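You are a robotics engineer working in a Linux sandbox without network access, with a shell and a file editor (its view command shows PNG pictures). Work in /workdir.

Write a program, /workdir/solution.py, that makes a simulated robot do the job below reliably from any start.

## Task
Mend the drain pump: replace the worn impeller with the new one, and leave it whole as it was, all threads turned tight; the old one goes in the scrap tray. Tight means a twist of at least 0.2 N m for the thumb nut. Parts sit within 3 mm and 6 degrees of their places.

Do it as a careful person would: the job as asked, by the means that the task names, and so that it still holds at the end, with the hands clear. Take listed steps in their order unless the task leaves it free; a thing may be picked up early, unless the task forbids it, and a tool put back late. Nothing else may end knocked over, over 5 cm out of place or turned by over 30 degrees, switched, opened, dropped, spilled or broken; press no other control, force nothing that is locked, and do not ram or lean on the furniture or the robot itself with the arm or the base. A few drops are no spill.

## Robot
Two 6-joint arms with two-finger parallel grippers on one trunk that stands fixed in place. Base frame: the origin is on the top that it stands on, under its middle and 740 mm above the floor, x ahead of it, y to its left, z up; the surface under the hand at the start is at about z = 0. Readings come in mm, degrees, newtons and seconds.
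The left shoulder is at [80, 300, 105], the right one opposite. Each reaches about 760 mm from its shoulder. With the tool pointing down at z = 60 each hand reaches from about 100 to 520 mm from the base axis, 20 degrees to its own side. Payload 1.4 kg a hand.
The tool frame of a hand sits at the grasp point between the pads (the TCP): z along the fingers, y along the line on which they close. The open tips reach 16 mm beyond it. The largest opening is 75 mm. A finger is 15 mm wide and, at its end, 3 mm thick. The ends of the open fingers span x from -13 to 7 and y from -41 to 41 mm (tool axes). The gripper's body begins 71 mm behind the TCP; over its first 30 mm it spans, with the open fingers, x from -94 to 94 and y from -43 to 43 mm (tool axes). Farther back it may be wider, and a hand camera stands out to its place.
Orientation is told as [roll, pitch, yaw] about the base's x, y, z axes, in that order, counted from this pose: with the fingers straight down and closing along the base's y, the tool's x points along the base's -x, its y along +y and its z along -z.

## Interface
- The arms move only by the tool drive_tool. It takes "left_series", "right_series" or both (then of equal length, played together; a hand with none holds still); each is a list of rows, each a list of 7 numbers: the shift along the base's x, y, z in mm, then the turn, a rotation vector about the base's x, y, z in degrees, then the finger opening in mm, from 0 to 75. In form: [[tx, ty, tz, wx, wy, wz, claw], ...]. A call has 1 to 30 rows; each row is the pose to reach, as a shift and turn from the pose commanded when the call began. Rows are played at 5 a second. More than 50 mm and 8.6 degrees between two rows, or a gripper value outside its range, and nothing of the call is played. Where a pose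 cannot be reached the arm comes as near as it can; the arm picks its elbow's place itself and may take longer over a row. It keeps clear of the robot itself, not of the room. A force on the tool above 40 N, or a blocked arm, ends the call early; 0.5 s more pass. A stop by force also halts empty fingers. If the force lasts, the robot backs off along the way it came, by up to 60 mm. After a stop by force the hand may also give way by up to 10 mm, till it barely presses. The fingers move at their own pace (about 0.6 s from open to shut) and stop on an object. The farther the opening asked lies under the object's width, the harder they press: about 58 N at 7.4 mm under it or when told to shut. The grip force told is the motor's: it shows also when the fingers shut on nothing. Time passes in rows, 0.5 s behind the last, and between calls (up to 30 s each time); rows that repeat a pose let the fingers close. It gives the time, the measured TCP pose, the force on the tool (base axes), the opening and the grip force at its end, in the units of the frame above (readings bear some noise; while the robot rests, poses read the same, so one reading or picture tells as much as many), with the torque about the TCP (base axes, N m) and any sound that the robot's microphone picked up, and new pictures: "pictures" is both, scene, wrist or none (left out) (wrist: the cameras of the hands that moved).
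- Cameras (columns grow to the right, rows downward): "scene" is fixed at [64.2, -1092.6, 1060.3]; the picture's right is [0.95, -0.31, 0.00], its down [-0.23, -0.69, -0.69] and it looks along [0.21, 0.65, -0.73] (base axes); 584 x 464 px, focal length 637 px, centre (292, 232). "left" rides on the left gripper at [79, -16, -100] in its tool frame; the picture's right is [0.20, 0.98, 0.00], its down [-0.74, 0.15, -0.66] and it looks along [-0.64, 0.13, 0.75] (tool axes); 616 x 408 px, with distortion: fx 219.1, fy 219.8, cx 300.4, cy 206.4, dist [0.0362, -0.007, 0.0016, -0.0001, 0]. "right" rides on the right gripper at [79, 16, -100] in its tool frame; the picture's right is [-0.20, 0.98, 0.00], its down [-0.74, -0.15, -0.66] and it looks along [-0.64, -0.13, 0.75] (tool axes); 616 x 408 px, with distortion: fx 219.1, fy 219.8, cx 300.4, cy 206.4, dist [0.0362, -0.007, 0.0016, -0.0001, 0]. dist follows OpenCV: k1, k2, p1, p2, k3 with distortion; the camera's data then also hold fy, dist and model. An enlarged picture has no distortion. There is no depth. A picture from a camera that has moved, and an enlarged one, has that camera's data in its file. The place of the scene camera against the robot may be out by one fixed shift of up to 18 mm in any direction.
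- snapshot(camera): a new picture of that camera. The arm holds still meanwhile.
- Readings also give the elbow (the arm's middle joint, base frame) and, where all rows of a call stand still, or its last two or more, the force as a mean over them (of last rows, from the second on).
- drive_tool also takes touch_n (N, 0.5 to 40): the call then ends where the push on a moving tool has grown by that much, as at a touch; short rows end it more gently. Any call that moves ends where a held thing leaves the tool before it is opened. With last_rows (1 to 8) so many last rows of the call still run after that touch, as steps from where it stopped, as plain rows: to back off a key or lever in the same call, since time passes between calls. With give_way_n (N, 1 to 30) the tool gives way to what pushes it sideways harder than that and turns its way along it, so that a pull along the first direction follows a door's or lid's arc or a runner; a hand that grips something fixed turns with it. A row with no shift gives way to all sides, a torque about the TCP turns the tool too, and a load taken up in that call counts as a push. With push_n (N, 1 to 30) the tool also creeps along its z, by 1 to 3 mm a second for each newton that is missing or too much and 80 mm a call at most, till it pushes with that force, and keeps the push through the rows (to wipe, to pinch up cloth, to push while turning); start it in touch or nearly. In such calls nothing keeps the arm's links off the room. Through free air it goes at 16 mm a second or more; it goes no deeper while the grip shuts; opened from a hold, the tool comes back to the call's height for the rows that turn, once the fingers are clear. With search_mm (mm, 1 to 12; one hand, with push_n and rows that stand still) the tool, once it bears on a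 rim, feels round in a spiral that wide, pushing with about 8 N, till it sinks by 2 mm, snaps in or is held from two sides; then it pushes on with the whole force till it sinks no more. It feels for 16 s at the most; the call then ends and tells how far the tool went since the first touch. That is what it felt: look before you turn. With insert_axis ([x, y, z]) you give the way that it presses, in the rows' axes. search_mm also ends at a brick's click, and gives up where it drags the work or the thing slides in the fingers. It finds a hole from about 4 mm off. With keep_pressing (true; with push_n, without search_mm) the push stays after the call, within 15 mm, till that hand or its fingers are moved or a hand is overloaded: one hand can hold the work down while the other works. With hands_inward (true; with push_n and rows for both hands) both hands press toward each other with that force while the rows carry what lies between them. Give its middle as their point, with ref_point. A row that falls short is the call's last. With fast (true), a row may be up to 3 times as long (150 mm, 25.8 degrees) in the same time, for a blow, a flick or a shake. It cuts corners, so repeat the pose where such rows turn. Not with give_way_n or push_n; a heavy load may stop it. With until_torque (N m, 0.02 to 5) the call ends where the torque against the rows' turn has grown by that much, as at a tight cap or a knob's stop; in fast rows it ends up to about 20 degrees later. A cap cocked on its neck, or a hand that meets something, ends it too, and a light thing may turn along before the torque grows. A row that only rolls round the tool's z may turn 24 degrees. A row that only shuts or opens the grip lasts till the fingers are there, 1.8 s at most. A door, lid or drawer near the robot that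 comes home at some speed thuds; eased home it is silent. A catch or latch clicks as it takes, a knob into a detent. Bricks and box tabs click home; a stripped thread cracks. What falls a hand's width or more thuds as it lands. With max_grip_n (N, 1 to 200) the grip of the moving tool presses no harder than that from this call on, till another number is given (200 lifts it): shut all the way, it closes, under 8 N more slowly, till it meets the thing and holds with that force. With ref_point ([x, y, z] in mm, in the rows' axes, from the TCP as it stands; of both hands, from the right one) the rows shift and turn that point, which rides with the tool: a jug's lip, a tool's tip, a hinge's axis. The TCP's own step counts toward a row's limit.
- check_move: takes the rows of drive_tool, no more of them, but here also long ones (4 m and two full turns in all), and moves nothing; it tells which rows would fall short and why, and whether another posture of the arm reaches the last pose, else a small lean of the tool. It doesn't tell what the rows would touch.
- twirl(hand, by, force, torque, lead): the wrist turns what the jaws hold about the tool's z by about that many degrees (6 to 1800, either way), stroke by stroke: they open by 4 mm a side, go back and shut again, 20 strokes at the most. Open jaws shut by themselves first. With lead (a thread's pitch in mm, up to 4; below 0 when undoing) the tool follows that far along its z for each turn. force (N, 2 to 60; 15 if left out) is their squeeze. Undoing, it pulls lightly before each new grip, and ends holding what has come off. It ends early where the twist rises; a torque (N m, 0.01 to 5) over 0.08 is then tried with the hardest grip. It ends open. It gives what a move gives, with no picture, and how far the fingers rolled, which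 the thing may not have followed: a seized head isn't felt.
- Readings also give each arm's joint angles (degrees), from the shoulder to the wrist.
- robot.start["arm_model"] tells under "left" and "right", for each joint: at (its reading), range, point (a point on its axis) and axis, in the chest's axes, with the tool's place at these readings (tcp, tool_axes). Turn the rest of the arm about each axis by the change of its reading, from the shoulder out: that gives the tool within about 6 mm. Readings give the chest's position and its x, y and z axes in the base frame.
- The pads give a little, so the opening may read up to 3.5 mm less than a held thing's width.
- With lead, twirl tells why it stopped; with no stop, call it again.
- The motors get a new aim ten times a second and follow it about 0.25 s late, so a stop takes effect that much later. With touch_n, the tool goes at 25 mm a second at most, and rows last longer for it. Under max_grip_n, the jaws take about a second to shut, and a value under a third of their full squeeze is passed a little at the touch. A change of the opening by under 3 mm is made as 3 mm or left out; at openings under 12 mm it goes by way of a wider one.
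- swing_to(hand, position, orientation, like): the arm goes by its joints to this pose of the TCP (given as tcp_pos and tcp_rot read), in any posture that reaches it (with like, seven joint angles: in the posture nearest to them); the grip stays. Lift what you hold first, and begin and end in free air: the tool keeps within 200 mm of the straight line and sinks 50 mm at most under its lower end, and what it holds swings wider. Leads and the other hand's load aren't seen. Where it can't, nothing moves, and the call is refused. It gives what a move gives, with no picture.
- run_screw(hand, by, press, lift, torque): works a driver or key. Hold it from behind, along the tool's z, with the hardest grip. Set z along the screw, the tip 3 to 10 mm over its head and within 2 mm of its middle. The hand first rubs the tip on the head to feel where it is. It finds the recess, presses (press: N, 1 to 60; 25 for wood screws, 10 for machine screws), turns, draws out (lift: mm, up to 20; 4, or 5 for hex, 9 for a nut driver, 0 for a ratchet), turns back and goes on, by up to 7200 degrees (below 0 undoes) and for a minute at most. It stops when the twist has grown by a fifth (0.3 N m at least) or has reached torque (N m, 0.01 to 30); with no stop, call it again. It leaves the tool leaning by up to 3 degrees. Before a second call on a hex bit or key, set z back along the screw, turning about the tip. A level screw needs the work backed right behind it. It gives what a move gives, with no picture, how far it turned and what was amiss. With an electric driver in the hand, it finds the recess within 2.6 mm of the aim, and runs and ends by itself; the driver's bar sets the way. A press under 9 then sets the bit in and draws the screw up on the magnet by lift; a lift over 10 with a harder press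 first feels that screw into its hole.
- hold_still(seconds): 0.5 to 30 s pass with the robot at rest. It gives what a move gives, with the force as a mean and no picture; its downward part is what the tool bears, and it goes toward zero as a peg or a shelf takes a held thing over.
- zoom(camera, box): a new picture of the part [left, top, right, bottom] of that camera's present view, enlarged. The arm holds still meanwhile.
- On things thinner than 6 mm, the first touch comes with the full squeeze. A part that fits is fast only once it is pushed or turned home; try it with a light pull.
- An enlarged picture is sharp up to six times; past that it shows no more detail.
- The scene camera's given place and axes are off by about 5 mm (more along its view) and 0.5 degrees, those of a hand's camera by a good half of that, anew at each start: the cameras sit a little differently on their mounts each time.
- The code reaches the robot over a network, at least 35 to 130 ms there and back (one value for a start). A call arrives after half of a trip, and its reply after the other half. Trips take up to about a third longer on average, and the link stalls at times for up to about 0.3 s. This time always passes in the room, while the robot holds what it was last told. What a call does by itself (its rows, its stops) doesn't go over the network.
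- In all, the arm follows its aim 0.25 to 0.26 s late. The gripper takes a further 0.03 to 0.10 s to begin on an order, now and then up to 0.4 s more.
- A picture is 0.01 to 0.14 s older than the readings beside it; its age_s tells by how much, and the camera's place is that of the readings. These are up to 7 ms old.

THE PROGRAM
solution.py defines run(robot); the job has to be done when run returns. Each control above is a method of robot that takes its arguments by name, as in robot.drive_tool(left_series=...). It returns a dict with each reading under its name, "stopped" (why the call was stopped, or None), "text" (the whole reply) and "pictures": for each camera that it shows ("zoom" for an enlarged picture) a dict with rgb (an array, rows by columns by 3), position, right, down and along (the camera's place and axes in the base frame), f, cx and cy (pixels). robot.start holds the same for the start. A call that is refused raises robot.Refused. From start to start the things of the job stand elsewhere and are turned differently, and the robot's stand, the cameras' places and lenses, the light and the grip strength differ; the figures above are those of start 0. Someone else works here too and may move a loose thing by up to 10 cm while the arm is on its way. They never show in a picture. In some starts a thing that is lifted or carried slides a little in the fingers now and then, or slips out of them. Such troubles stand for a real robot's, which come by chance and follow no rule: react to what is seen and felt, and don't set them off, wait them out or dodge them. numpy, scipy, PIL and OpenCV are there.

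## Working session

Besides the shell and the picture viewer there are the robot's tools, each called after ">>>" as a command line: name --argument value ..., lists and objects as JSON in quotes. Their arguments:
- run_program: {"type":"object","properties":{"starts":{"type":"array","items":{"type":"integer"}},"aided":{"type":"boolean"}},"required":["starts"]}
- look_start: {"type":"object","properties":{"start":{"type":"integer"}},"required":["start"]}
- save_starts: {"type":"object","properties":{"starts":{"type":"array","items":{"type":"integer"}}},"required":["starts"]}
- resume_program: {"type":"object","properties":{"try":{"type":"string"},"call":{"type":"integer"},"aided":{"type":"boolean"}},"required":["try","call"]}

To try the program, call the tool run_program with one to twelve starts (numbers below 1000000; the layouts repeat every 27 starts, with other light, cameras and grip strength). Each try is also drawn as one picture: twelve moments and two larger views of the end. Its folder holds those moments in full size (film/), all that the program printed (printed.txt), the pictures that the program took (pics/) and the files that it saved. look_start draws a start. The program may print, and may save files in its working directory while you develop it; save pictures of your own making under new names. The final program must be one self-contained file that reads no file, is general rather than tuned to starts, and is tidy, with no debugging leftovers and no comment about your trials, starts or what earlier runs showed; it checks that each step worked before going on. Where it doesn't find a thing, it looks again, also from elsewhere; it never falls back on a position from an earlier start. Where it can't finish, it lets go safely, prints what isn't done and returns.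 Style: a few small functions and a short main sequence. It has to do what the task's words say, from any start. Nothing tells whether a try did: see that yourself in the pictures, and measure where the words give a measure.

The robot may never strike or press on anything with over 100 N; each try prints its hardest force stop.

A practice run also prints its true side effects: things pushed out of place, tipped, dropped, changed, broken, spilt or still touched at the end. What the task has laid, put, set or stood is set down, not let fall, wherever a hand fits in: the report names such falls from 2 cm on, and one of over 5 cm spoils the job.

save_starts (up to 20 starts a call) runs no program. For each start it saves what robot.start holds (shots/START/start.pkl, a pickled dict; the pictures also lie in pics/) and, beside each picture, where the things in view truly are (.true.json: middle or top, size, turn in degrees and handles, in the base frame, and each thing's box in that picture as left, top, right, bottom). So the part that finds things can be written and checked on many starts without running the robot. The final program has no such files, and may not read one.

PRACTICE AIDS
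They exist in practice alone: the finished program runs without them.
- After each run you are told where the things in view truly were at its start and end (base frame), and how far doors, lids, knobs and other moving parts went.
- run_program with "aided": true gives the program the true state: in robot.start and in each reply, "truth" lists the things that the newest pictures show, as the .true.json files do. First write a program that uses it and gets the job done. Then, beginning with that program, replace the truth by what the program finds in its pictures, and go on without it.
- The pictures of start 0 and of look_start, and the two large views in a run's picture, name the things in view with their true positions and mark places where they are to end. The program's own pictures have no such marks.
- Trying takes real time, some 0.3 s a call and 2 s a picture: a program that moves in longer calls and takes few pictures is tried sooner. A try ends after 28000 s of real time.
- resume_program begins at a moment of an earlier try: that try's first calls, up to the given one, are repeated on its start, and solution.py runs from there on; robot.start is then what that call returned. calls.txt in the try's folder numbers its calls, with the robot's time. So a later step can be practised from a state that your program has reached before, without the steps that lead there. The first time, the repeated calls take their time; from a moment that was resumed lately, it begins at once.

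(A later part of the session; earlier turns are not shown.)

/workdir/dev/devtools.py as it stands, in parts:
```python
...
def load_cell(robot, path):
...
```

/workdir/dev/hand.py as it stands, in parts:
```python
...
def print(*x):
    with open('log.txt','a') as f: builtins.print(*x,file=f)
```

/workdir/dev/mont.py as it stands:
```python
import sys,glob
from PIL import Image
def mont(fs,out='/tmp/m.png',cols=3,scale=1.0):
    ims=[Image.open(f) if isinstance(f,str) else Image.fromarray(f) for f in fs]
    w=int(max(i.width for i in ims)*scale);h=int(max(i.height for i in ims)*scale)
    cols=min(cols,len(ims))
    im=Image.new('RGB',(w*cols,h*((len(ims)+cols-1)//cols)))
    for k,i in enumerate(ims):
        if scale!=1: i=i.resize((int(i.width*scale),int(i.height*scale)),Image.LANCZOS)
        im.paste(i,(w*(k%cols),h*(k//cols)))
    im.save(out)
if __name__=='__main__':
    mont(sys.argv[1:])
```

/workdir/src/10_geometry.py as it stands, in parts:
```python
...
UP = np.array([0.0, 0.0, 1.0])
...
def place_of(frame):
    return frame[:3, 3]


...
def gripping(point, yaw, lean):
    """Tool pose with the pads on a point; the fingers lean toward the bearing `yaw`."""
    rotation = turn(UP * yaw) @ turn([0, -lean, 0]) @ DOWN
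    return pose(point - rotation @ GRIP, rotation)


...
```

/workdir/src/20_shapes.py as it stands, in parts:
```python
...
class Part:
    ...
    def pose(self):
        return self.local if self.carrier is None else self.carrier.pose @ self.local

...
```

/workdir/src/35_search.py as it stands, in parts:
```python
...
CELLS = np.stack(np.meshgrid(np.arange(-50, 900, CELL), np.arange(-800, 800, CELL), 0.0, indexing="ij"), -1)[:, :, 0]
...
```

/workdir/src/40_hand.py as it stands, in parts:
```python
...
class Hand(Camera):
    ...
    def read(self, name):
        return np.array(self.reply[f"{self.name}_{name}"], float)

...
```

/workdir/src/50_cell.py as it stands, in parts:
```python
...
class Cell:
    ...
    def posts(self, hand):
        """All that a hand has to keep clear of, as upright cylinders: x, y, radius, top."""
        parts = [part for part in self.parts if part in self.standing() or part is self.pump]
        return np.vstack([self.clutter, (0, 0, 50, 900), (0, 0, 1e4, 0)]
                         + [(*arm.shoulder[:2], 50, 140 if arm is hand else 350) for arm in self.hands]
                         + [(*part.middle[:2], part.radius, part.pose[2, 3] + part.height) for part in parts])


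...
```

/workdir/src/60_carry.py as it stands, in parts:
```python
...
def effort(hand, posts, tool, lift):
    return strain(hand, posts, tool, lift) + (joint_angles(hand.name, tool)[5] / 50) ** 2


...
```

```bash
cd /workdir; ls runs/040_start151/cell*; cat > /tmp/t.py <<'E'
exec(open('/workdir/dev/lib.py').read())
ims=[]
for run,c in (('040_start151','0522'),('037_start110','0372'),('040_start147','0529')):
    cell=load_cell(None,'runs/%s/cell%s.pkl'%(run,c))
    im=np.full(CELLS.shape[:2]+(3,),255,np.uint8); im[~cell.bare]=(200,200,200)
    im=cv2.resize(im[::-1,::-1],None,fx=5,fy=5,interpolation=cv2.INTER_NEAREST).copy()
    px=lambda p:(int(800-p[1]),int(900-p[0]))
    for x,y,r,t in cell.posts(cell.hands[1]):
        if r<1000: cv2.circle(im,px((x,y)),int(r),(int(min(t,255)),0,255-int(min(t,255))),1)
    ims.append(im[350:950,350:1250])
    if run.endswith('151'):
        nut=[n for n in cell.nuts if n.carrier is None]; print([place_of(n.pose) for n in nut])
        n=min(nut,key=lambda n:n.pose[0,3]); h=cell.hands[1]; posts=cell.posts(h)
        for lean in (10,26,42):
            print(lean,[int(effort(h,posts,n.pose@gripping(UP*13,y,lean),27)) for y in range(0,360,15)])
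            print('  no clutter',[int(effort(h,posts[len(cell.clutter):],n.pose@gripping(UP*13,y,lean),27)) for y in range(0,360,15)])
mont(ims,cols=2)
E
python3 /tmp/t.py; awk '/STEP mount thumb nut call 791/{p=1} p{print}' runs/040_start151/log.txt | cut -c1-175 | head -36
```

```text
runs/040_start151/cell0033.pkl
runs/040_start151/cell0036.pkl
runs/040_start151/cell0095.pkl
runs/040_start151/cell0202.pkl
runs/040_start151/cell0264.pkl
runs/040_start151/cell0289.pkl
runs/040_start151/cell0315.pkl
runs/040_start151/cell0354.pkl
runs/040_start151/cell0394.pkl
runs/040_start151/cell0517.pkl
runs/040_start151/cell0522.pkl
runs/040_start151/cell0527.pkl
runs/040_start151/cell0532.pkl
runs/040_start151/cell0537.pkl
runs/040_start151/cell0542.pkl
runs/040_start151/cell0547.pkl
runs/040_start151/cell0556.pkl
runs/040_start151/cell0702.pkl
runs/040_start151/cell0735.pkl
runs/040_start151/cell0740.pkl
runs/040_start151/cell0752.pkl
runs/040_start151/cell0757.pkl
runs/040_start151/cell0769.pkl
runs/040_start151/cell0774.pkl
runs/040_start151/cell0786.pkl
runs/040_start151/cell0791.pkl
runs/040_start151/cell0803.pkl
runs/040_start151/cell0922.pkl
[array([ 68.8, -89.1,   7.2]), array([ 389.8, -143.6,   -0.6])]
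10 [709, 824, 808, 665, 613, 708, 1239, 1335, 1132, 1299, 1229, 1756, 1882, 1928, 2051, 2099, 4027, 7155, 9306, 6607, 5285, 3281, 1943, 878]
  no clutter [68, 61, 250, 290, 79, 222, 1040, 1126, 919, 1104, 1042, 1573, 1701, 1698, 1833, 1606, 3473, 6531, 8705, 6418, 5140, 3147, 1781, 305]
26 [879, 727, 646, 803, 818, 900, 843, 697, 827, 792, 573, 2206, 4005, 4005, 3648, 3279, 5482, 8064, 9496, 7084, 5821, 5144, 2906, 1089]
  no clutter [263, 82, 35, 32, 37, 115, 146, 36, 20, 26, 159, 2085, 3890, 3894, 3525, 2962, 4858, 7568, 9072, 6918, 5661, 4993, 2742, 887]
42 [1833, 838, 771, 822, 742, 842, 804, 780, 755, 545, 255, 2246, 4837, 5657, 5252, 4678, 6738, 8680, 9815, 7730, 7308, 5957, 2927, 3855]
  no clutter [1587, 93, 46, 34, 29, 25, 22, 22, 32, 47, 148, 2185, 4797, 5618, 5201, 4575, 6209, 8496, 9696, 7441, 7147, 5755, 2720, 3636]
STEP mount thumb nut call 791 1793
 plan thumb nut 347.43 right
TROUBLE the thumb nut is not where it should be
    . 792 1168.0 l 1 [189.7 144.2 253.3] lag [-1.8  0.9  0.9] F [-0.5  2.  -2.8] T [-9 -1  0] gap 73.6 0.1  
    . 793 1168.9 l 1 [188.6 145.  298. ] lag [-2.1  0.7  1.7] F [ 1.8 -0.3  1.9] T [-1  7 -3] gap 73.6 0.0 True 
    . 794 1169.7 l 0 [189.  144.9 297.7] lag [-1.7  0.6  1.4] F [ 0.6 -0.5 -0.1] T [  4   7 -12] gap 73.6 0.1 sync 
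   candidate [ 195. -170.    0.] 0.45
   spot 218 thumb nut 0.41 [ 207.2 -177.7   12.5] [-151.4   89.9  -33.2] (188, -98, 99, 3, 0)
 travel left level 210 [270.  297.3 200. ] [ -0.7 -15.1  97.6  82.6  90.   -0. ]
    . 797 1173.3 l 12 [266.5 299.1 208. ] lag [ 0.8  1.7 -0.2] F [ 2.6 -0.8  2.3] T [4 4 5] gap 73.6 0.0  
 travel left level 210 [257.3 228.2 200. ] [-20.  -15.1  97.6  82.6  90.    0. ]
    . 799 1175.5 l 7 [253.9 230.1 208.1] lag [ 0.6  0.5 -0.1] F [4.3 0.2 3.7] T [-3  8 -6] gap 73.6 0.0  
 travel left level 90 [195.  139.1 200. ] [-50.  -15.1  97.6  82.6  90.   -0. ]
    . 801 1178.1 l 9 [190.4 144.5 205.6] lag [-1.8  2.1 -2.6] F [ 0.1  2.4 -2.4] T [ 2  3 -8] gap 73.6 0.0  
   candidate [ 70. -65.   0.] 0.76
   spot 219 thumb nut 0.8 [ 70.9 -74.4  -3.8] [-0.2  1.   0.8] (81, -87, 9, -28, 0)
STEP mount thumb nut call 803 1807
 plan thumb nut 249.86 right
 travel left level 210 [270.  297.3 200. ] [ -0.7 -15.1  97.6  82.6  90.   -0. ]
    . 804 1182.3 l 12 [265.5 300.2 208.8] lag [-0.2  2.8  0.6] F [ 3.7 -0.3  4.3] T [4 7 3] gap 73.6 0.1  
    . 805 1184.4 l 7 [310.  298.7 372. ] lag [-0.8  1.9  0.8] F [ 0.4 -2.2  3. ] T [-1  8  2] gap 73.6 0.1 True 
    . 806 1186.4 r 7 [ 266.  -299.1  207.9] lag [ 0.3 -2.1 -0.3] F [1.2 0.3 3.6] T [-4  0  2] gap 53.7 0.0 True 
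 travel right level 210 [ 71.1 -74.4  54.3] [ 64.2 -12.9 134.4  55.9 132.7 -85.3]
    . 807 1193.2 r 30 [ 77.5 -79.6 214.4] lag [ -0.2  -1.6 154.9] F [-0.4 -0.2  2.3] T [-7 -5  0] gap 41.7 0.1  
    . 808 1194.8 r 5 [ 77.1 -78.4  60.4] lag [-0.6 -0.4  0.9] F [2.6 0.5 2.3] T [-4  7  1] gap 41.7 0.1  
   see 220 thumb nut 0.8 [ 74.3 -92.8   4.7] [-0.   1.9  0.6] (81, -87, 9, -28, 0)
  miss [  4.2 -18.1 -22.4] 0.79 [0. 0. 0. 0. 0. 0.]
    . 810 1197.0 r 7 [ 81.6 -97.2  37.7] lag [ 0.2 -0.7 -0.2] F [ 1.3 -0.4  1.8] T [-6 -4  0] gap 41.7 0.1  
   see 221 thumb nut 0.95 [ 76.6 -92.3   5.5] [-0.4  2.6  1.3] (81, -87, 9, -28, 0)
  miss [2.3 1.3 0.9] 0.99 [ 0.2  0.4 -0.2 -1.1  1.1  1.7]
    . 812 1199.2 r 7 [ 82.8 -96.4  37.7] lag [-1.2 -0.6 -0.9] F [ 2.2 -1.   2.4] T [-4 -6  3] gap 41.7 0.0  
   see 222 thumb nut 0.95 [ 76.7 -92.5   5.6] [-0.5  2.6  2.1] (81, -87, 9, -28, 0)
  miss [1.3 0.4 1. ] 1.08 [-0.6 -0.5 -1.4 -0.2  0.3 -1.3]
    . 814 1200.6 r 3 [ 83.6 -95.4  25.5] lag [-0.4  0.4  1. ] F [0.5 0.5 1.7] T [-10  -1  -2] gap 41.7 0.1  
   see 223 thumb nut 0.88 [ 77.2 -92.1   5.6] [-0.4  3.   2.3] (81, -87, 9, -28, 0)
    . 816 1202.4 r 1 [ 83.7 -94.5  25. ] lag [-0.3  1.3  0.5] F [1.6 0.8 2.5] T [-8 -3  3] gap 25.2 30.7  
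```

View /tmp/m.png

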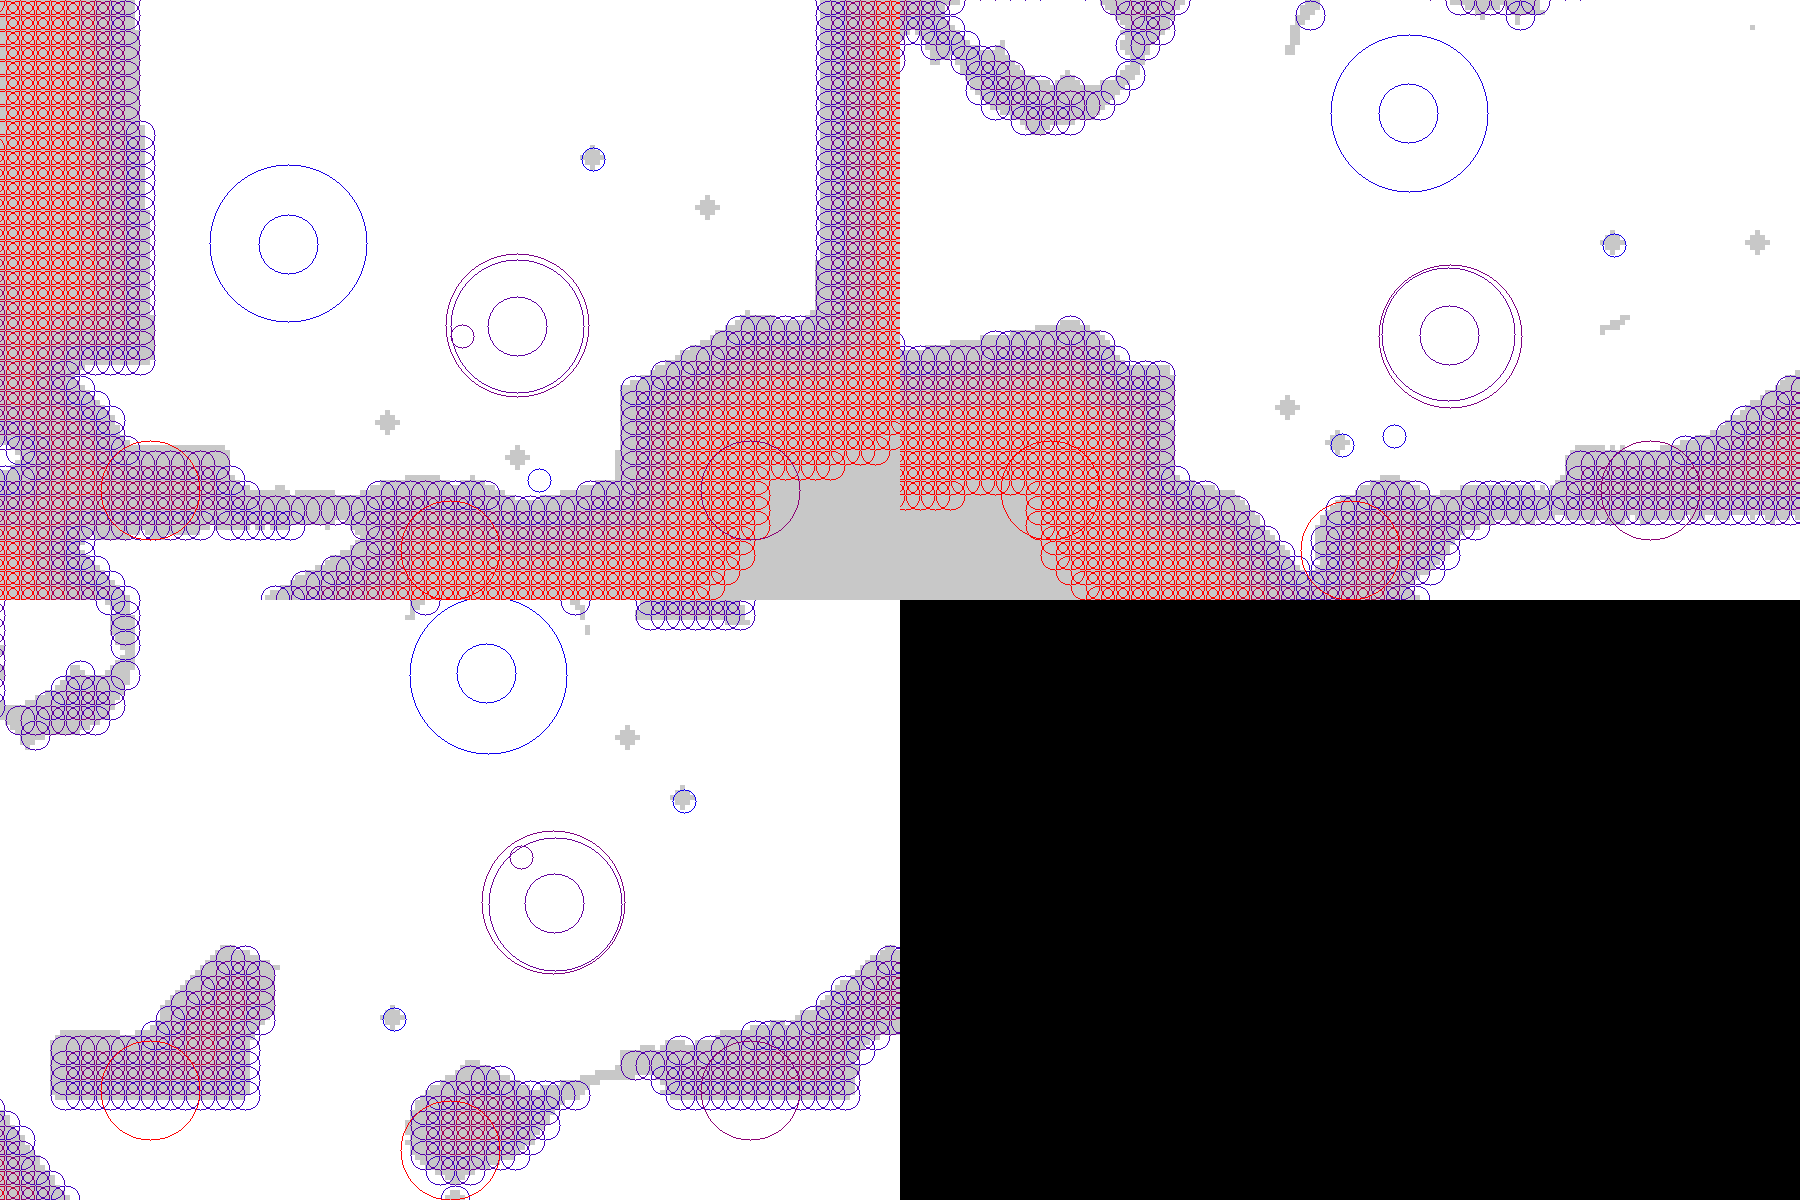

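```bash
cd /workdir && wc -l src/* && cat src/10_geometry* src/20_shapes* src/30_vision*
```

```text
  158 src/10_geometry.py
  130 src/20_shapes.py
  160 src/30_vision.py
   80 src/35_search.py
  159 src/40_hand.py
  190 src/50_cell.py
  223 src/60_carry.py
  134 src/70_nuts.py
  136 src/80_main.py
 1370 total
"""Replace the impeller of a drain pump.

Poses are 4x4 matrices in the base frame (mm, degrees). The arms' readings are a little
off, so every grip and every fit is lined up by a hand camera: a solid model of the part
is laid on the edges in the picture, which gives its pose relative to the fingers.
"""
import contextlib
import itertools

import cv2
import numpy as np
from numpy.linalg import inv, norm
from scipy.ndimage import binary_opening, distance_transform_edt, gaussian_filter1d
from scipy.spatial import ConvexHull
from scipy.spatial.transform import Rotation


class Trouble(Exception):
    """A step did not work."""


# ---------------------------------------------------------------- geometry

DOWN = np.diag([-1.0, 1.0, -1.0])
UP = np.array([0.0, 0.0, 1.0])
GRIP = np.array([-2.0, 0.0, 9.0])      # where the pads hold a part, in the tool frame
SHOULDER = {"left": np.array([60.0, 300.0, 105.0]), "right": np.array([60.0, -300.0, 105.0])}
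UPPER_ARM, FOREARM, ELBOW_BEND, WRIST_LINK = 264.1, 252.2, 13.76, 74.0
WRIST = np.array([-44.0, 0.0, -166.3])  # where the last two axes meet, in the tool frame
# The elbow is kept bent, since the hand sways on a straight arm.
JOINT_RANGE = np.array([[-140, -80, 50, -85, 8, -114], [140, 110, 168, 85, 172, 114]])


def turn(vector):
    return Rotation.from_rotvec(np.radians(vector)).as_matrix()


def turn_between(start, end):
    return np.degrees(Rotation.from_matrix(end[:3, :3] @ start[:3, :3].T).as_rotvec())


def pose(position=(0, 0, 0), rotation=np.eye(3)):
    matrix = np.eye(4)
    matrix[:3, :3], matrix[:3, 3] = rotation, position
    return matrix


def upright(x=0.0, y=0.0, z=0.0, yaw=0.0):
    return pose((x, y, z), turn(UP * yaw))


def yawed(*yaws):
    return [upright(yaw=yaw) for yaw in yaws]


def apply(frame, points):
    return np.asarray(points, float) @ frame[:3, :3].T + frame[:3, 3]


def place_of(frame):
    return frame[:3, 3]


def bearing(vector):
    return np.degrees(np.arctan2(vector[1], vector[0]))


def yaw_of(frame):
    return bearing(frame[:3, 0])


def tilt_of(frame):
    return np.degrees(np.arccos(np.clip(frame[2, 2], -1, 1)))


def wrapped(angle, period=360.0):
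    return (angle + period / 2) % period - period / 2


def raised(frame, height):
    return pose(UP * height) @ frame


def swung(frame, centre, vector):
    """The frame turned about a point."""
    rotation = turn(vector)
    return pose(centre - rotation @ centre, rotation) @ frame


def between(start, end, share):
    return pose(place_of(start) + share * (place_of(end) - place_of(start)),
                turn(share * turn_between(start, end)) @ start[:3, :3])


def levelled(frame, centre):
    """The frame turned most of the way to the nearest attitude in which a part stands or lies."""
    axis, off = np.cross(frame[:3, 2], UP), wrapped(tilt_of(frame), 90)
    return swung(frame, centre, axis / (norm(axis) + 1e-9) * (off - np.clip(0.7 * off, -5, 5)))


def slid_onto(axis, frame, point, eye):
    """The frame, shifted along the line of sight to a point until that point is nearest to an axis."""
    start, end = apply(inv(axis), [eye, point])[:, :2]
    return pose((point - eye) * (end @ (start - end)) / norm(start - end) ** 2) @ frame


def gripping(point, yaw, lean):
    """Tool pose with the pads on a point; the fingers lean toward the bearing `yaw`."""
    rotation = turn(UP * yaw) @ turn([0, -lean, 0]) @ DOWN
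    return pose(point - rotation @ GRIP, rotation)


def joint_angles(side, tool):
    """The six joint angles that give a tool pose; an outstretched arm if it is too far."""
    wrist = apply(tool, WRIST) - SHOULDER[side]
    swing = bearing(wrist)
    x, _, z = (turn(UP * -swing) @ tool[:3, :3]).T
    pitch = np.arctan2(z[0], -z[2])
    out = norm(wrist[:2]) - 20 - WRIST_LINK * np.sin(pitch)
    up = wrist[2] + WRIST_LINK * np.cos(pitch)
    span = np.clip(np.hypot(out, up), 20, UPPER_ARM + FOREARM - 0.01)
    lift = np.degrees(np.arctan2(out, up) - np.arccos(
        (UPPER_ARM ** 2 + span ** 2 - FOREARM ** 2) / (2 * UPPER_ARM * span)))
    elbow = 180 + ELBOW_BEND - np.degrees(np.arccos(
        (UPPER_ARM ** 2 + FOREARM ** 2 - span ** 2) / (2 * UPPER_ARM * FOREARM)))
    back = -np.array([np.cos(pitch), 0, np.sin(pitch)])
    roll = np.degrees(np.arctan2(np.cross(back, x) @ z, back @ x))
    return np.array([swing, lift, elbow, 180 - np.degrees(pitch) - lift - elbow,
                     90 + np.degrees(np.arcsin(z[1])), roll])


def arm_frames(side, angles):
    """Frames of the upper arm, forearm, wrist link and tool; a link runs along its z."""
    swing, lift, elbow, bend, sway, roll = angles
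    upper = pose(SHOULDER[side], turn(UP * swing)) @ pose((20, 0, 0), turn([0, lift, 0]))
    fore = upper @ pose(UP * UPPER_ARM, turn([0, elbow - ELBOW_BEND, 0]))
    link = fore @ pose(UP * FOREARM, turn([0, bend + ELBOW_BEND, 0]))
    tool = link @ pose(UP * WRIST_LINK, turn([90 - sway, 0, 0]) @ turn(UP * roll)) @ pose(-WRIST)
    return upper, fore, link, tool


def joint_room(side, tool):
    """Degrees left to the nearest end of a joint's range; negative if out of reach."""
    angles = joint_angles(side, tool)
    return min((angles - JOINT_RANGE[0]).min(), (JOINT_RANGE[1] - angles).min())


def within_reach(side, tool):
    """The pose, leant outward about the pads as far as the wrist needs it, and kept off the joints' ends."""
    pads = apply(tool, GRIP)
    axis = turn(UP * bearing(pads - SHOULDER[side])) @ (0, -1, 0)
    for lean in range(60):
        leant = swung(tool, pads, axis * lean)
        if joint_room(side, leant) >= 0:
            return leant
    return arm_frames(side, joint_angles(side, tool).clip(*JOINT_RANGE))[-1]


# ---------------------------------------------------------------- models of the parts

# Lightness (logarithm), yellowness and redness, counted from those of the bench.
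LOOK_WEIGHT = np.array([1.0, 2.5, 2.5])
LOOKS = {name: np.array(look) * LOOK_WEIGHT for name, look in dict(
    bench=(0, 0, 0), brass=(-0.4, 0.5, 0.17), bore=(-1.3, 0.42, 0.19), grey=(-0.18, 0.045, 0.05),
    black=(-0.92, 0.045, 0.055), steel=(-0.1, 0.055, 0.065), red=(-0.4, 0.14, 0.45),
    white=(0.25, 0.08, 0.07), worn=(-0.25, 0.23, 0.19), copper=(-0.65, 0.28, 0.3),
    finger=(-1.1, 0.045, 0.055)).items()}


class Solid:
    """A convex piece of a part."""

    def __init__(self, look, points, planes=None):
        self.look, self.points = look, np.array(points, float)
        self.planes = planes if planes is not None else np.unique(
            ConvexHull(self.points).equations.round(5), axis=0)


def lathe(look, *rings, sides=32):
    """A round solid from (radius, height) pairs."""
    angles = np.arange(sides) * 2 * np.pi / sides
    return [Solid(look, [(r * np.cos(a), r * np.sin(a), z) for r, z in rings for a in angles])]


def patch(look, radius, height):
    """A round spot of another colour on a face."""
    return lathe(look, (radius, height), (radius, height + 0.03), sides=24 if radius < 20 else 32)


def prism(look, corners, zs):
    return [Solid(look, [(*corner, z) for corner in corners for z in zs])]


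def block(look, xs, ys, zs):
    return prism(look, itertools.product(xs, ys), zs)


def placed(frame, solids):
    back = inv(frame)
    return [Solid(s.look, apply(frame, s.points), s.planes @ back) for s in solids]


def repeated(frames, solids):
    return [solid for frame in frames for solid in placed(frame, solids)]


def fingers(gap):
    tip = [(5.7, 0, 14.7), (-5.1, 0, 14.7), (5.7, 2.9, 14.7), (-5.1, 2.9, 14.7)]
    knee = [(5.6, 0.4, -9.9), (-28.7, 0.3, -9.9), (5.6, 7.3, -9.9), (-28.7, 3, -9.9)]
    root = [(7.2, 4, -45), (-48, 2.6, -45), (7.2, 18.3, -45), (-48, 4, -45)]
    return [Solid("finger", (np.array(piece) + (0, gap / 2, 0)) * (1, side, 1))
            for side in (1, -1) for piece in (tip + knee, knee + root)]


PALM = block("finger", (-94, 15), (-70, 70), (-100, -45))
PLATE_TOP, NUT_SEAT, STUD_TOP = 70.0, 90.0, 102.0
STUDS = [way @ upright(56) for way in yawed(90, 210, 330)]
NUT = (lathe("brass", (12.7, 6), (12.7, 17.3), (12, 18)) + lathe("brass", (8, 0), (8, 6.5))
       + patch("bore", 3.27, 18) + patch("bore", 3.27, -0.03))
NUT_FLIPPED = pose(UP * 21, turn([180, 0, 0]))
NUT_LYING = [way @ pose((-11, 0, 12.7), turn([0, 90, 0])) for way in yawed(*range(0, 360, 30))]
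COVER = (lathe("grey", (39.1, 0), (39.1, 20.8), (34, 26.2))
         + lathe("grey", (15.8, 20), (16.7, 47), (15.8, 51.8))
         + patch("black", 11.9, 51.8)
         + placed(pose(UP * 11.5, turn([90, 0, 0])), lathe("grey", (9.6, 30), (9.6, 72)))
         + repeated(STUDS, lathe("grey", (9.1, 0), (9.1, 20)) + patch("black", 3.8, 20)
                    + block("grey", (-20, -6), (-4, 4), (0, 14))))
ARROW = (block("white", (-2.5, 2.5), (-54.5, -42), (0, 0.03))
         + prism("white", [(-7.4, -53.8), (7.4, -53.8), (0, -64.8)], (0, 0.03)))
MOTOR = (lathe("black", (67.65, 63.8), (67.65, PLATE_TOP)) + placed(upright(z=PLATE_TOP), ARROW)
         + patch("red", 37.9, PLATE_TOP) + patch("black", 34.55, PLATE_TOP + 0.03)
         + repeated(STUDS, lathe("black", (2.9, PLATE_TOP), (2.9, 90), sides=16)
                    + lathe("steel", (2.9, 90), (2.9, 100), (1.8, STUD_TOP), sides=16))
         + block("steel", (-84.5, 84.5), (-64.5, 64.5), (3.5, 6.5)) + block("copper", (-62, 62), (-20, 20), (8, 50))
         + block("grey", (-30, 30), (-32, 32), (6, 63)))
TRAY_FLOOR = upright(z=4)
TRAY_CORNER = [(48, 60), (54, 58.4), (58.4, 54), (60, 48)]
TRAY = repeated(yawed(0, 90, 180, 270), prism("red", [(0, 0), *TRAY_CORNER, (60, -48)], (0, 4))
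                + block("red", (56, 60), (-49, 49), (0, 28)) + prism("red", TRAY_CORNER, (0, 28)))


def impeller(look):
    vane = block(look, (5, 28.9), (-1.1, 1.1), (2, 13.1))
    return (lathe(look, (30.15, 0.1), (30.15, 2.95)) + lathe(look, (9, 2), (9, 23), (8, 24))
            + repeated(yawed(*range(0, 360, 60)), vane))


class Part:
    """A thing of the job. `local` is its pose on its `carrier`: a hand, another part, or nothing.

    It looks the same after a turn by `period`, and may be found in any of its `attitudes`. The pads
    take it at the height `grip`, where it is `width` wide. It is clear of the pump when it is `entry`
    above its `seat` there.
    """

    def __init__(self, name, model, period, grip=0.0, width=0.0, entry=0.0, seat=None, fallen=()):
        self.name, self.model, self.period, self.attitudes = name, model, period, [np.eye(4), *fallen]
        self.grip, self.width, self.entry, self.seat = grip, width, entry, seat
        points = np.vstack([solid.points for solid in model])
        spread, self.height = norm(points[:, :2], axis=1), points[:, 2].max()
        self.foot, self.radius = spread.max(), spread[points[:, 2] > self.height / 10].max()
        self.carrier, self.local, self.lost = None, np.eye(4), True

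    @property
    def known(self):
        return not self.lost and (not isinstance(self.carrier, Part) or self.carrier.known)

    @property
    def pose(self):
        return self.local if self.carrier is None else self.carrier.pose @ self.local

    @property
    def middle(self):
        return apply(self.pose, UP * 0.7 * self.height)

    def settle(self, frame, carrier):
        self.carrier, self.lost = carrier, False
        self.local = frame if carrier is None else inv(carrier.pose) @ frame

    def missing(self):
        self.lost = True
        return Trouble(f"the {self.name} is not where it should be")

    def turns(self):
        """The turns that leave the part looking the same."""
        return yawed(*range(0, 360, self.period))


# ---------------------------------------------------------------- fitting a model to a picture

class View:
    """A picture without distortion, with its camera."""

    def __init__(self, picture, correction=np.eye(4)):
        self.rgb, self.f = picture["rgb"], picture["f"]
        self.centre = np.array([picture["cx"], picture["cy"]]) - 0.5
        self.size = np.array(self.rgb.shape[1::-1])
        if "dist" in picture:
            lens, ideal = (np.array([[self.f, 0, self.centre[0]], [0, fy, self.centre[1]], [0, 0, 1]])
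                           for fy in (picture["fy"], self.f))
            self.rgb = cv2.undistort(self.rgb, lens, np.array(picture["dist"]), None, ideal)
        axes = np.array([picture["right"], picture["down"], picture["along"]]).T
        self.camera = pose(picture["position"], Rotation.from_matrix(axes).as_matrix()) @ correction
        r, g, b = cv2.split(self.rgb.astype(np.float32))
        looks = np.dstack([np.log((r + g + b) / 3 + 10), (g - b) / (g + b + 20), (r - g) / (r + g + 20)])
        self.looks = cv2.GaussianBlur((looks * LOOK_WEIGHT).astype(np.float32), (0, 0), 0.8)

    def pixel(self, points):
        local = apply(inv(self.camera), points)
        return local[..., :2] / np.maximum(local[..., 2:], 1) * self.f + self.centre

    def ray(self, pixels):
        flat = (np.asarray(pixels, float) - self.centre) / self.f
        return np.concatenate([flat, np.ones_like(flat[..., :1])], -1) @ self.camera[:3, :3].T

    def shows(self, pixels, border=4):
        return ((pixels > border) & (pixels < self.size - 1 - border)).all(-1)


def first_hit(solids, eye, rays):
    """Index of the solid that each ray meets first (or -1), and how far along the ray."""
    depth, index = np.full(len(rays), np.inf), np.full(len(rays), -1)
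    for number, solid in enumerate(solids):
        slope = rays @ solid.planes[:, :3].T + 1e-12
        reach = -(solid.planes[:, :3] @ eye + solid.planes[:, 3]) / slope
        enter = np.where(slope < 0, reach, 0).max(1)
        hit = (enter < np.where(slope > 0, reach, np.inf).min(1)) & (enter < depth)
        depth[hit], index[hit] = enter[hit], number
    return index, depth


def silhouette(view, solid, spacing=5):
    """Points along a solid's outline, with their outward normals in the picture."""
    pixels = view.pixel(solid.points)
    ring = cv2.convexHull(pixels.astype(np.float32), returnPoints=False)[:, 0]
    ring = np.append(ring, ring[0])
    sides = np.diff(pixels[ring], axis=0)
    lengths = norm(sides, axis=1)
    run = np.append(0, np.cumsum(lengths))
    stops = np.arange(spacing / 2, run[-1], max(spacing, run[-1] / 400))
    side = np.searchsorted(run, stops) - 1
    share = ((stops - run[side]) / lengths[side])[:, None]
    points = solid.points[ring[side]] * (1 - share) + solid.points[ring[side + 1]] * share
    return points, sides[side, ::-1] * (1, -1) / lengths[side, None]


def visible_edges(view, solids, others):
    """Outline points that can be seen, their normals, and the step in looks across them."""
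    outlines = [silhouette(view, solid) for solid in solids]
    owner = np.concatenate([np.full(len(points), i) for i, (points, _) in enumerate(outlines)])
    points, normals = (np.vstack(column) for column in zip(*outlines))
    shown = view.shows(view.pixel(points))
    points, normals, owner = points[shown], normals[shown], owner[shown]
    scene = solids + others
    inner, outer, beyond = (
        first_hit(scene, place_of(view.camera), view.ray(view.pixel(points) + offset * normals))[0]
        for offset in (-0.7, 1.5, 4))
    looks = np.array([LOOKS[solid.look] for solid in scene] + [LOOKS["bench"]])
    steps = looks[outer] - looks[owner]
    at_finger = np.array([solid.look == "finger" for solid in scene] + [False])[outer]
    keep = ((inner == owner) & (norm(steps, axis=1) > 0.15) & ~at_finger
            & (looks[beyond] == looks[outer]).all(1))
    return points[keep], normals[keep], steps[keep]


def edge_response(view, pixels, normals, steps, reach):
    """How much of the expected step the picture has at each offset along each normal."""
    offsets = np.arange(-reach - 3, reach + 4)[None, :, None]
    at = (pixels[:, None] + normals[:, None] * offsets).astype(np.float32)
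    looks = cv2.remap(view.looks, at[..., 0], at[..., 1], cv2.INTER_LINEAR, borderMode=cv2.BORDER_REPLICATE)
    shares = gaussian_filter1d(looks, 0.8, axis=1, order=1)[:, 3:-3] * steps[:, None]
    faint = abs(steps[:, 0]) < 0.2  # light and shade decide which side of such an edge is darker
    shares[faint, :, 0] = abs(shares[faint, :, 0])
    coloured = norm(steps[:, 1:], axis=1) > 0.3  # glare may make the dark side of such an edge the lighter one
    shares[coloured, :, 0] = shares[coloured, :, 0].clip(0)
    return 3.2 * shares.sum(2) / (steps ** 2).sum(1, keepdims=True)


def best_shift(response, slopes, extent):
    """The shift of the whole model, up to an extent along each axis, that meets the most edges."""
    reach, line = response.shape[1] // 2, np.linspace(-1, 1, 13)
    shifts = np.array(list(itertools.product(line, line, line[::2]))) * extent
    widened = cv2.dilate(response.astype(np.float32), np.ones((1, 1 + 2 * (reach // 12)), np.uint8))
    widened = np.pad(np.minimum(widened, 0.6), ((0, 0), (1, 1)))
    columns = np.rint(shifts @ slopes.T).astype(int).clip(-reach - 1, reach + 1) + reach + 1
    return shifts[widened[np.arange(len(response)), columns].mean(1).argmax()]


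def nearest_edges(response, expected, width):
    """Offset of the best edge near the expected one, and how far it can be trusted."""
    reach = response.shape[1] // 2
    offsets = np.arange(1 - reach, reach)
    middle = response[:, 1:-1]
    peaks = np.where((middle >= response[:, 2:]) & (middle > response[:, :-2]), middle.clip(0), 0)
    best = (peaks ** 0.7 * np.exp(-((offsets - expected[:, None]) / width) ** 2 / 4.5)).argmax(1)
    before, peak, after = (response[np.arange(len(best)), best + i] for i in range(3))
    fraction = (before - after) / np.minimum(2 * (before - 2 * peak + after), -1e-6)
    return offsets[best] + fraction.clip(-0.5, 0.5), np.clip(2 * peak, 0, 1) * (peak > 0.12)


def fit(view, model, guess, others, slack):
    """Pose of a model in a view, and which points of its outline lie on edges there.

    `others` may hide the model. The guess may be off by `slack`: sideways, in height, tilt and yaw.
    """
    pivot = apply(guess, np.mean([solid.points.mean(0) for solid in model], 0))
    slack, scale = np.repeat(slack, (2, 1, 2, 1)), view.f / norm(pivot - place_of(view.camera))
    doubt, widest, total = np.diag(1.0 / slack ** 2), min(1.6 * max(slack[:3]) * scale, 90), np.zeros(6)

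    def moved(change):
        return pose(change[:3]) @ swung(guess, pivot, change[3:])

    for reach in [int(r) for r in (widest, widest / 2.5, widest / 6) if r > 7] + [6, 4, 3]:
        points, normals, steps = visible_edges(view, placed(moved(total), model), list(others))
        if len(points) < 15:
            return guess, np.zeros(1, bool)
        pixels, local = view.pixel(points), apply(inv(moved(total)), points)
        slopes = np.array([((view.pixel(apply(moved(total + 0.01 * axis), local)) - pixels) * normals).sum(1)
                           for axis in np.eye(6)]).T / 0.01
        response = edge_response(view, pixels, normals, steps, reach)
        change = np.zeros(6)
        if reach > 7:
            change[:3] = best_shift(response, slopes[:, :3], 1.2 * slack[:3] * reach / widest)
        for width in (max(reach / 5, 2), max(reach / 10, 1.5), 1.5):
            offsets, trust = nearest_edges(response, slopes @ change, width)
            for _ in range(4):
                weights = 0.2 * trust / (1 + (2 * (offsets - slopes @ change) / width) ** 2) ** 2
                change = np.linalg.solve(slopes.T @ (slopes * weights[:, None]) + doubt,
                                         slopes.T @ (weights * offsets) - doubt @ total)
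        total = total + change
    agree = (abs(offsets - slopes @ change) < max(1.5, 0.35 * scale)) & (trust > 0.3)
    DEV.setdefault('fits', {})[moved(total).tobytes()] = (apply(moved(total), local), agree)  # dev
    return moved(total), agree


def best_fit(view, model, guesses, others, slack, due=0):
    """The fit that explains the most edges, and its quality from 0 to 1; `due` edge points should show."""
    def best(fits):
        return max(fits, key=lambda result: result[1].sum() - 1.5 * (~result[1]).sum())

    frame, agree = best([fit(view, model, guess, others, slack) for guess in guesses])
    if 0.25 < agree.mean() < 0.75:
        frame, agree = best([(frame, agree)] + [fit(view, model, frame @ way, others, np.minimum(slack, 6))
                                                for way in yawed(-5, 0, 5)])
    mark(view, *DEV.pop('fits', {}).get(frame.tobytes(), (np.zeros((0, 3)), [])))  # dev
    return frame, agree.sum() / max(len(agree) + 6, due)
```

```bash
cd /workdir && cat src/35_search* src/40_hand*
```

```text
# ---------------------------------------------------------------- searching the bench

CELL = 5.0
CELLS = np.stack(np.meshgrid(np.arange(-50, 900, CELL), np.arange(-800, 800, CELL), 0.0, indexing="ij"), -1)[:, :, 0]


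def distances(point):
    return norm(CELLS[..., :2] - point[:2], axis=-1)


def on_cells(view, image, height=0.0):
    """An image of the view, laid out on the level plane at a height."""
    at = view.pixel(CELLS + UP * height).astype(np.float32)
    return cv2.remap(image, at[..., 0], at[..., 1], cv2.INTER_LINEAR)


class Overview(View):
    """A wide picture, with the looks that the light blue-grey bench has in it."""

    def __init__(self, picture, correction):
        super().__init__(picture, correction)
        rays, eye = self.ray(np.mgrid[:self.size[0]:5, :self.size[1]:5].T), place_of(self.camera)
        ground = eye - rays * eye[2] / np.minimum(rays[..., 2:], -1e-6)
        looks = self.looks[::5, ::5][(abs(ground - (360, 0, 0)) < (400, 700, 1)).all(-1)]
        self.bench = np.array([5.0, -0.06, -0.11])
        for spread in (0.22, 0.17, 0.13, 0.13):
            alike = looks[norm((looks - self.bench) * (0.3, 1, 1), axis=1) < spread]
            self.bench = np.median(np.vstack([alike, self.bench]), 0)

    def likeness(self, name):
        """For each pixel, from 0 to 1, how much it looks like a material."""
        spread = np.append(0.4, 0.055 + 0.3 * abs(LOOKS[name][1:]))
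        return np.exp(-0.5 * (((self.looks - self.bench - LOOKS[name]) / spread) ** 2).sum(2)).astype(np.float32)

    def bare_cells(self):
        """The cells in which the bare bench shows, in light or in shade."""
        light, yellow, red = cv2.split(cv2.blur(self.looks, (3, 3)) - self.bench.astype(np.float32))
        bare = (abs(yellow + red) < 0.14) & (abs(yellow - red) < 0.12) & (light > -0.75) & (light < 0.4)
        return binary_opening(on_cells(self, bare.astype(np.float32)) > 0.5, iterations=2)


def top_view(model):
    """Some points on top of a model and on the bench round it, by material."""
    low, high = (bound(np.vstack([solid.points for solid in model]), 0) for bound in (np.min, np.max))
    margin = 12 + 0.04 * norm(high - low)
    eye = UP * 1e5
    rays = np.random.default_rng(0).uniform(low - margin, high + margin, (1500, 3)) * (1, 1, 0) - eye
    index, depth = first_hit(model, eye, rays)
    points = eye + rays * np.minimum(depth, 1)[:, None]
    names = np.array([solid.look for solid in model] + ["bench"])[index]
    return {name: points[names == name][:24] for name in sorted(set(names)) if (names == name).sum() > 20}


def search(view, model, yaws):
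    """For each yaw and cell: how well the model's colours match when it stands there."""
    samples, edge, levels = top_view(model), 60, {}
    for name, points in samples.items():
        image = view.likeness(name)
        for level in set(np.rint(points[:, 2] / CELL)):
            levels[name, level] = np.pad(on_cells(view, image, level * CELL), edge)
    rows, columns = CELLS.shape[:2]
    scores = np.ones((len(yaws), rows, columns), np.float32)
    for score, yaw in zip(scores, yaws):
        for name, points in samples.items():
            steps = np.rint(apply(upright(yaw=yaw), points) / CELL).astype(int) + (edge, edge, 0)
            score *= sum(levels[name, k][i:i + rows, j:j + columns] for i, j, k in steps) / len(steps) + 0.02
    return scores ** (1 / len(samples))


def candidates(view, model, yaws, allowed):
    """The likeliest places of a model on the bench."""
    best = search(view, model, yaws).max(0) * allowed
    for _ in range(3):
        cell = np.unravel_index(best.argmax(), best.shape)
        if best[cell] > 0.3:
            note("   candidate", CELLS[cell], best[cell])  # dev
            yield CELLS[cell]
        best[distances(CELLS[cell]) < 60] = 0


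# ---------------------------------------------------------------- cameras and hands

STICTION = np.array([0.26, 0.45, 0.5, 0.44, 0.46, 0.38])  # degrees that a joint trails its command
HULL = np.array([(100, -25, -85), (100, 25, -85), (55, 0, -90), (10, -50, -71), (10, 50, -71), (-45, -50, -71),
                 (-45, 50, -71), (-94, -45, -71), (-94, 45, -71), (-130, 0, -200),
                 (7, -38, -45), (7, 38, -45), (-48, -25, -45), (-48, 25, -45)], float)
WRIST_HULL = np.array([(-40, -35, 0), (-40, 35, 0)], float)
TIPS = np.array([(0, -25, 15), (0, 25, 15)], float)


class Camera:
    scope = 3000  # how far off it tells well where things are on the bench

    def __init__(self, robot, name):
        self.robot, self.name, self.correction = robot, name, np.eye(4)
        self.lens = View(robot.start["pictures"][name])

    def body(self):
        """Solids that move with the camera and may hide things."""
        return []

    def overview(self):
        reply = self.robot.snapshot(camera=self.name)
        seen_truth(reply)  # dev
        return Overview(reply["pictures"][self.name], self.correction)

    def look(self, point, radius):
        """An enlarged picture of a ball round a point."""
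        size, depth = self.lens.size, max(apply(inv(self.lens.camera), point)[2], 40)
        half = size * np.clip(radius * self.lens.f / depth / size[1], 1 / 12, 1 / 2)
        middle = np.clip(self.lens.pixel(point), half, size - half)
        box = [int(round(v)) for v in (*(middle - half), *(middle + half))]
        reply = self.robot.zoom(camera=self.name, box=box)
        seen_truth(reply)  # dev
        return View(reply["pictures"]["zoom"], self.correction)


class Hand(Camera):
    """One arm with its camera. The tool is meant to be at `aim`, is told `order`, and reads `pose`."""

    scope = 400

    def __init__(self, robot, name):
        super().__init__(robot, name)
        self.reply, self.shoulder = robot.start, SHOULDER[name]
        self.aim = self.order = self.pose
        self.claw, self.sag, self.drag = 75.0, np.zeros(6), np.zeros(6)
        self.mount, self.trust = inv(self.pose) @ self.lens.camera, 0.6
        ahead = bearing(place_of(self.pose) - self.shoulder)
        self.home, self.rest = self.perch(ahead), self.perch(ahead, 260, 370, 70)

    def perch(self, azimuth, out=210, height=200, lean=15):
        """A pose drawn in high over the bench, from which the camera looks toward a bearing."""
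        return gripping(self.shoulder * (1, 1, 0) + turn(UP * azimuth) @ (out, 0, height), azimuth, lean)

    def read(self, name):
        return np.array(self.reply[f"{self.name}_{name}"], float)

    @property
    def pose(self):
        rotation = Rotation.from_euler("xyz", self.read("tcp_rot"), degrees=True).as_matrix()
        return pose(self.read("tcp_pos"), rotation @ DOWN)

    @property
    def gap(self):
        return float(self.read("finger_gap"))

    @property
    def grips(self):
        return bool(self.read("gripper_force") > 6)

    def body(self):
        return placed(self.pose, fingers(self.gap) + PALM)

    def look(self, point, radius):
        self.lens.camera = self.pose @ self.mount @ self.correction
        return super().look(point, radius)

    def calibrate(self):
        """Learn from the open fingertips how the camera sits on its mount."""
        view = self.look(place_of(self.pose), 40)
        seen, quality = best_fit(view, fingers(self.gap), [self.pose], placed(self.pose, PALM), (5, 5, 0.2, 0.2))
        note("calibrate", self.name, place_of(inv(self.pose) @ seen), quality)  # dev
        if quality > self.trust:
            self.correction = self.correction @ inv(view.camera) @ self.pose @ inv(seen) @ view.camera
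            self.trust = quality

    def head_for(self, tool):
        """Aim at a pose; gives the order for it, which allows for the joints' friction."""
        before, self.aim = joint_angles(self.name, self.aim), within_reach(self.name, tool)
        angles = joint_angles(self.name, self.aim)
        self.drag = np.clip(self.drag + (angles - before) / 0.08, -1, 1)
        return arm_frames(self.name, angles + self.sag + self.drag * STICTION)[-1]

    def send(self, orders, claws):
        rows, last, fast = [], np.zeros(3), False
        for before, order, claw in zip((self.order, *orders), orders, claws):
            short = turn_between(self.order, order)
            last = min((short, short * (1 - 360 / max(norm(short), 1e-12))), key=lambda way: norm(way - last))
            rows.append([float(v) for v in (*(place_of(order) - place_of(self.order)), *last, claw)])
            fast |= bool(norm(turn_between(before, order)) > 8 or norm(place_of(order) - place_of(before)) > 48)
        try:
            self.reply = self.robot.drive_tool(**{f"{self.name}_series": rows}, fast=fast)
            self.order, self.claw = orders[-1], claws[-1]
            trace(self, len(rows), fast)  # dev
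            hitch = self.reply["stopped"] or ("out of reach" if "out of reach" in self.reply["text"] else None)
        except self.robot.Refused as refusal:
            hitch = refusal
        if hitch:
            self.aim = self.order = self.pose
            raise Trouble(f"the {self.name} arm stopped ({hitch})")

    def play(self, targets, claws=None, step=35.0, swing=6.0):
        """Drive through poses, in straight rows of at most `step` mm and `swing` degrees."""
        rows, last = [], self.aim
        for target, claw in zip(targets, np.broadcast_to(self.claw if claws is None else claws, len(targets))):
            count = 1 + int(max(norm(place_of(target) - place_of(last)) / step, norm(turn_between(last, target)) / swing))
            rows += [(self.head_for(between(last, target, (i + 1) / count)), claw) for i in range(count)]
            last = target
        for first in range(0, len(rows), 30):
            self.send(*zip(*rows[first:first + 30]))

    def sync(self):
        """Order the present aim outright, since rows only shift whatever was ordered before."""
        angles = Rotation.from_matrix(self.aim[:3, :3] @ DOWN).as_euler("xyz", degrees=True)
        with contextlib.suppress(self.robot.Refused):
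            self.reply = self.robot.swing_to(hand=self.name, position=place_of(self.aim).tolist(),
                                             orientation=angles.tolist(), like=self.read("joint angles").tolist())
            self.order, self.sag = self.aim, np.zeros(6)
        trace(self, 0, "sync")  # dev

    def set_claw(self, claw):
        self.play([self.aim], claw)

    def rise(self, height, step=15.0):
        self.play([raised(self.aim, height)], step=step)

    def reach(self, goal):
        """Come down onto a pose with every joint on a known side of its friction, and learn the sag."""
        wanted = joint_angles(self.name, within_reach(self.name, goal))
        descent = wanted - joint_angles(self.name, raised(goal, 8))
        run_up = np.where(descent < -0.6, -1, 1) * np.maximum(abs(descent), (0.7, 1, 1, 1, 1, 1))
        self.play([arm_frames(self.name, wanted - share * run_up)[-1] for share in (1, 1, 0.7, 0.45, 0.25, 0.1, 0)])
        if norm(place_of(self.pose) - place_of(self.aim)) > 10:
            raise Trouble(f"something is in the way of the {self.name} hand")
        lag = np.clip(wanted - joint_angles(self.name, self.pose), -0.7, 0.7)
        self.sag = np.clip(self.sag + 0.7 * lag, -2, 2)

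    def lower(self, most):
        """Go down in small steps until the hand is held up; tells by how much it lags then."""
        free = (self.pose - self.aim)[2, 3]
        for _ in range(int(most / 3)):
            self.rise(-3)
            held_up = (self.pose - self.aim)[2, 3] - free
            if held_up > 6:
                break
        return held_up
```

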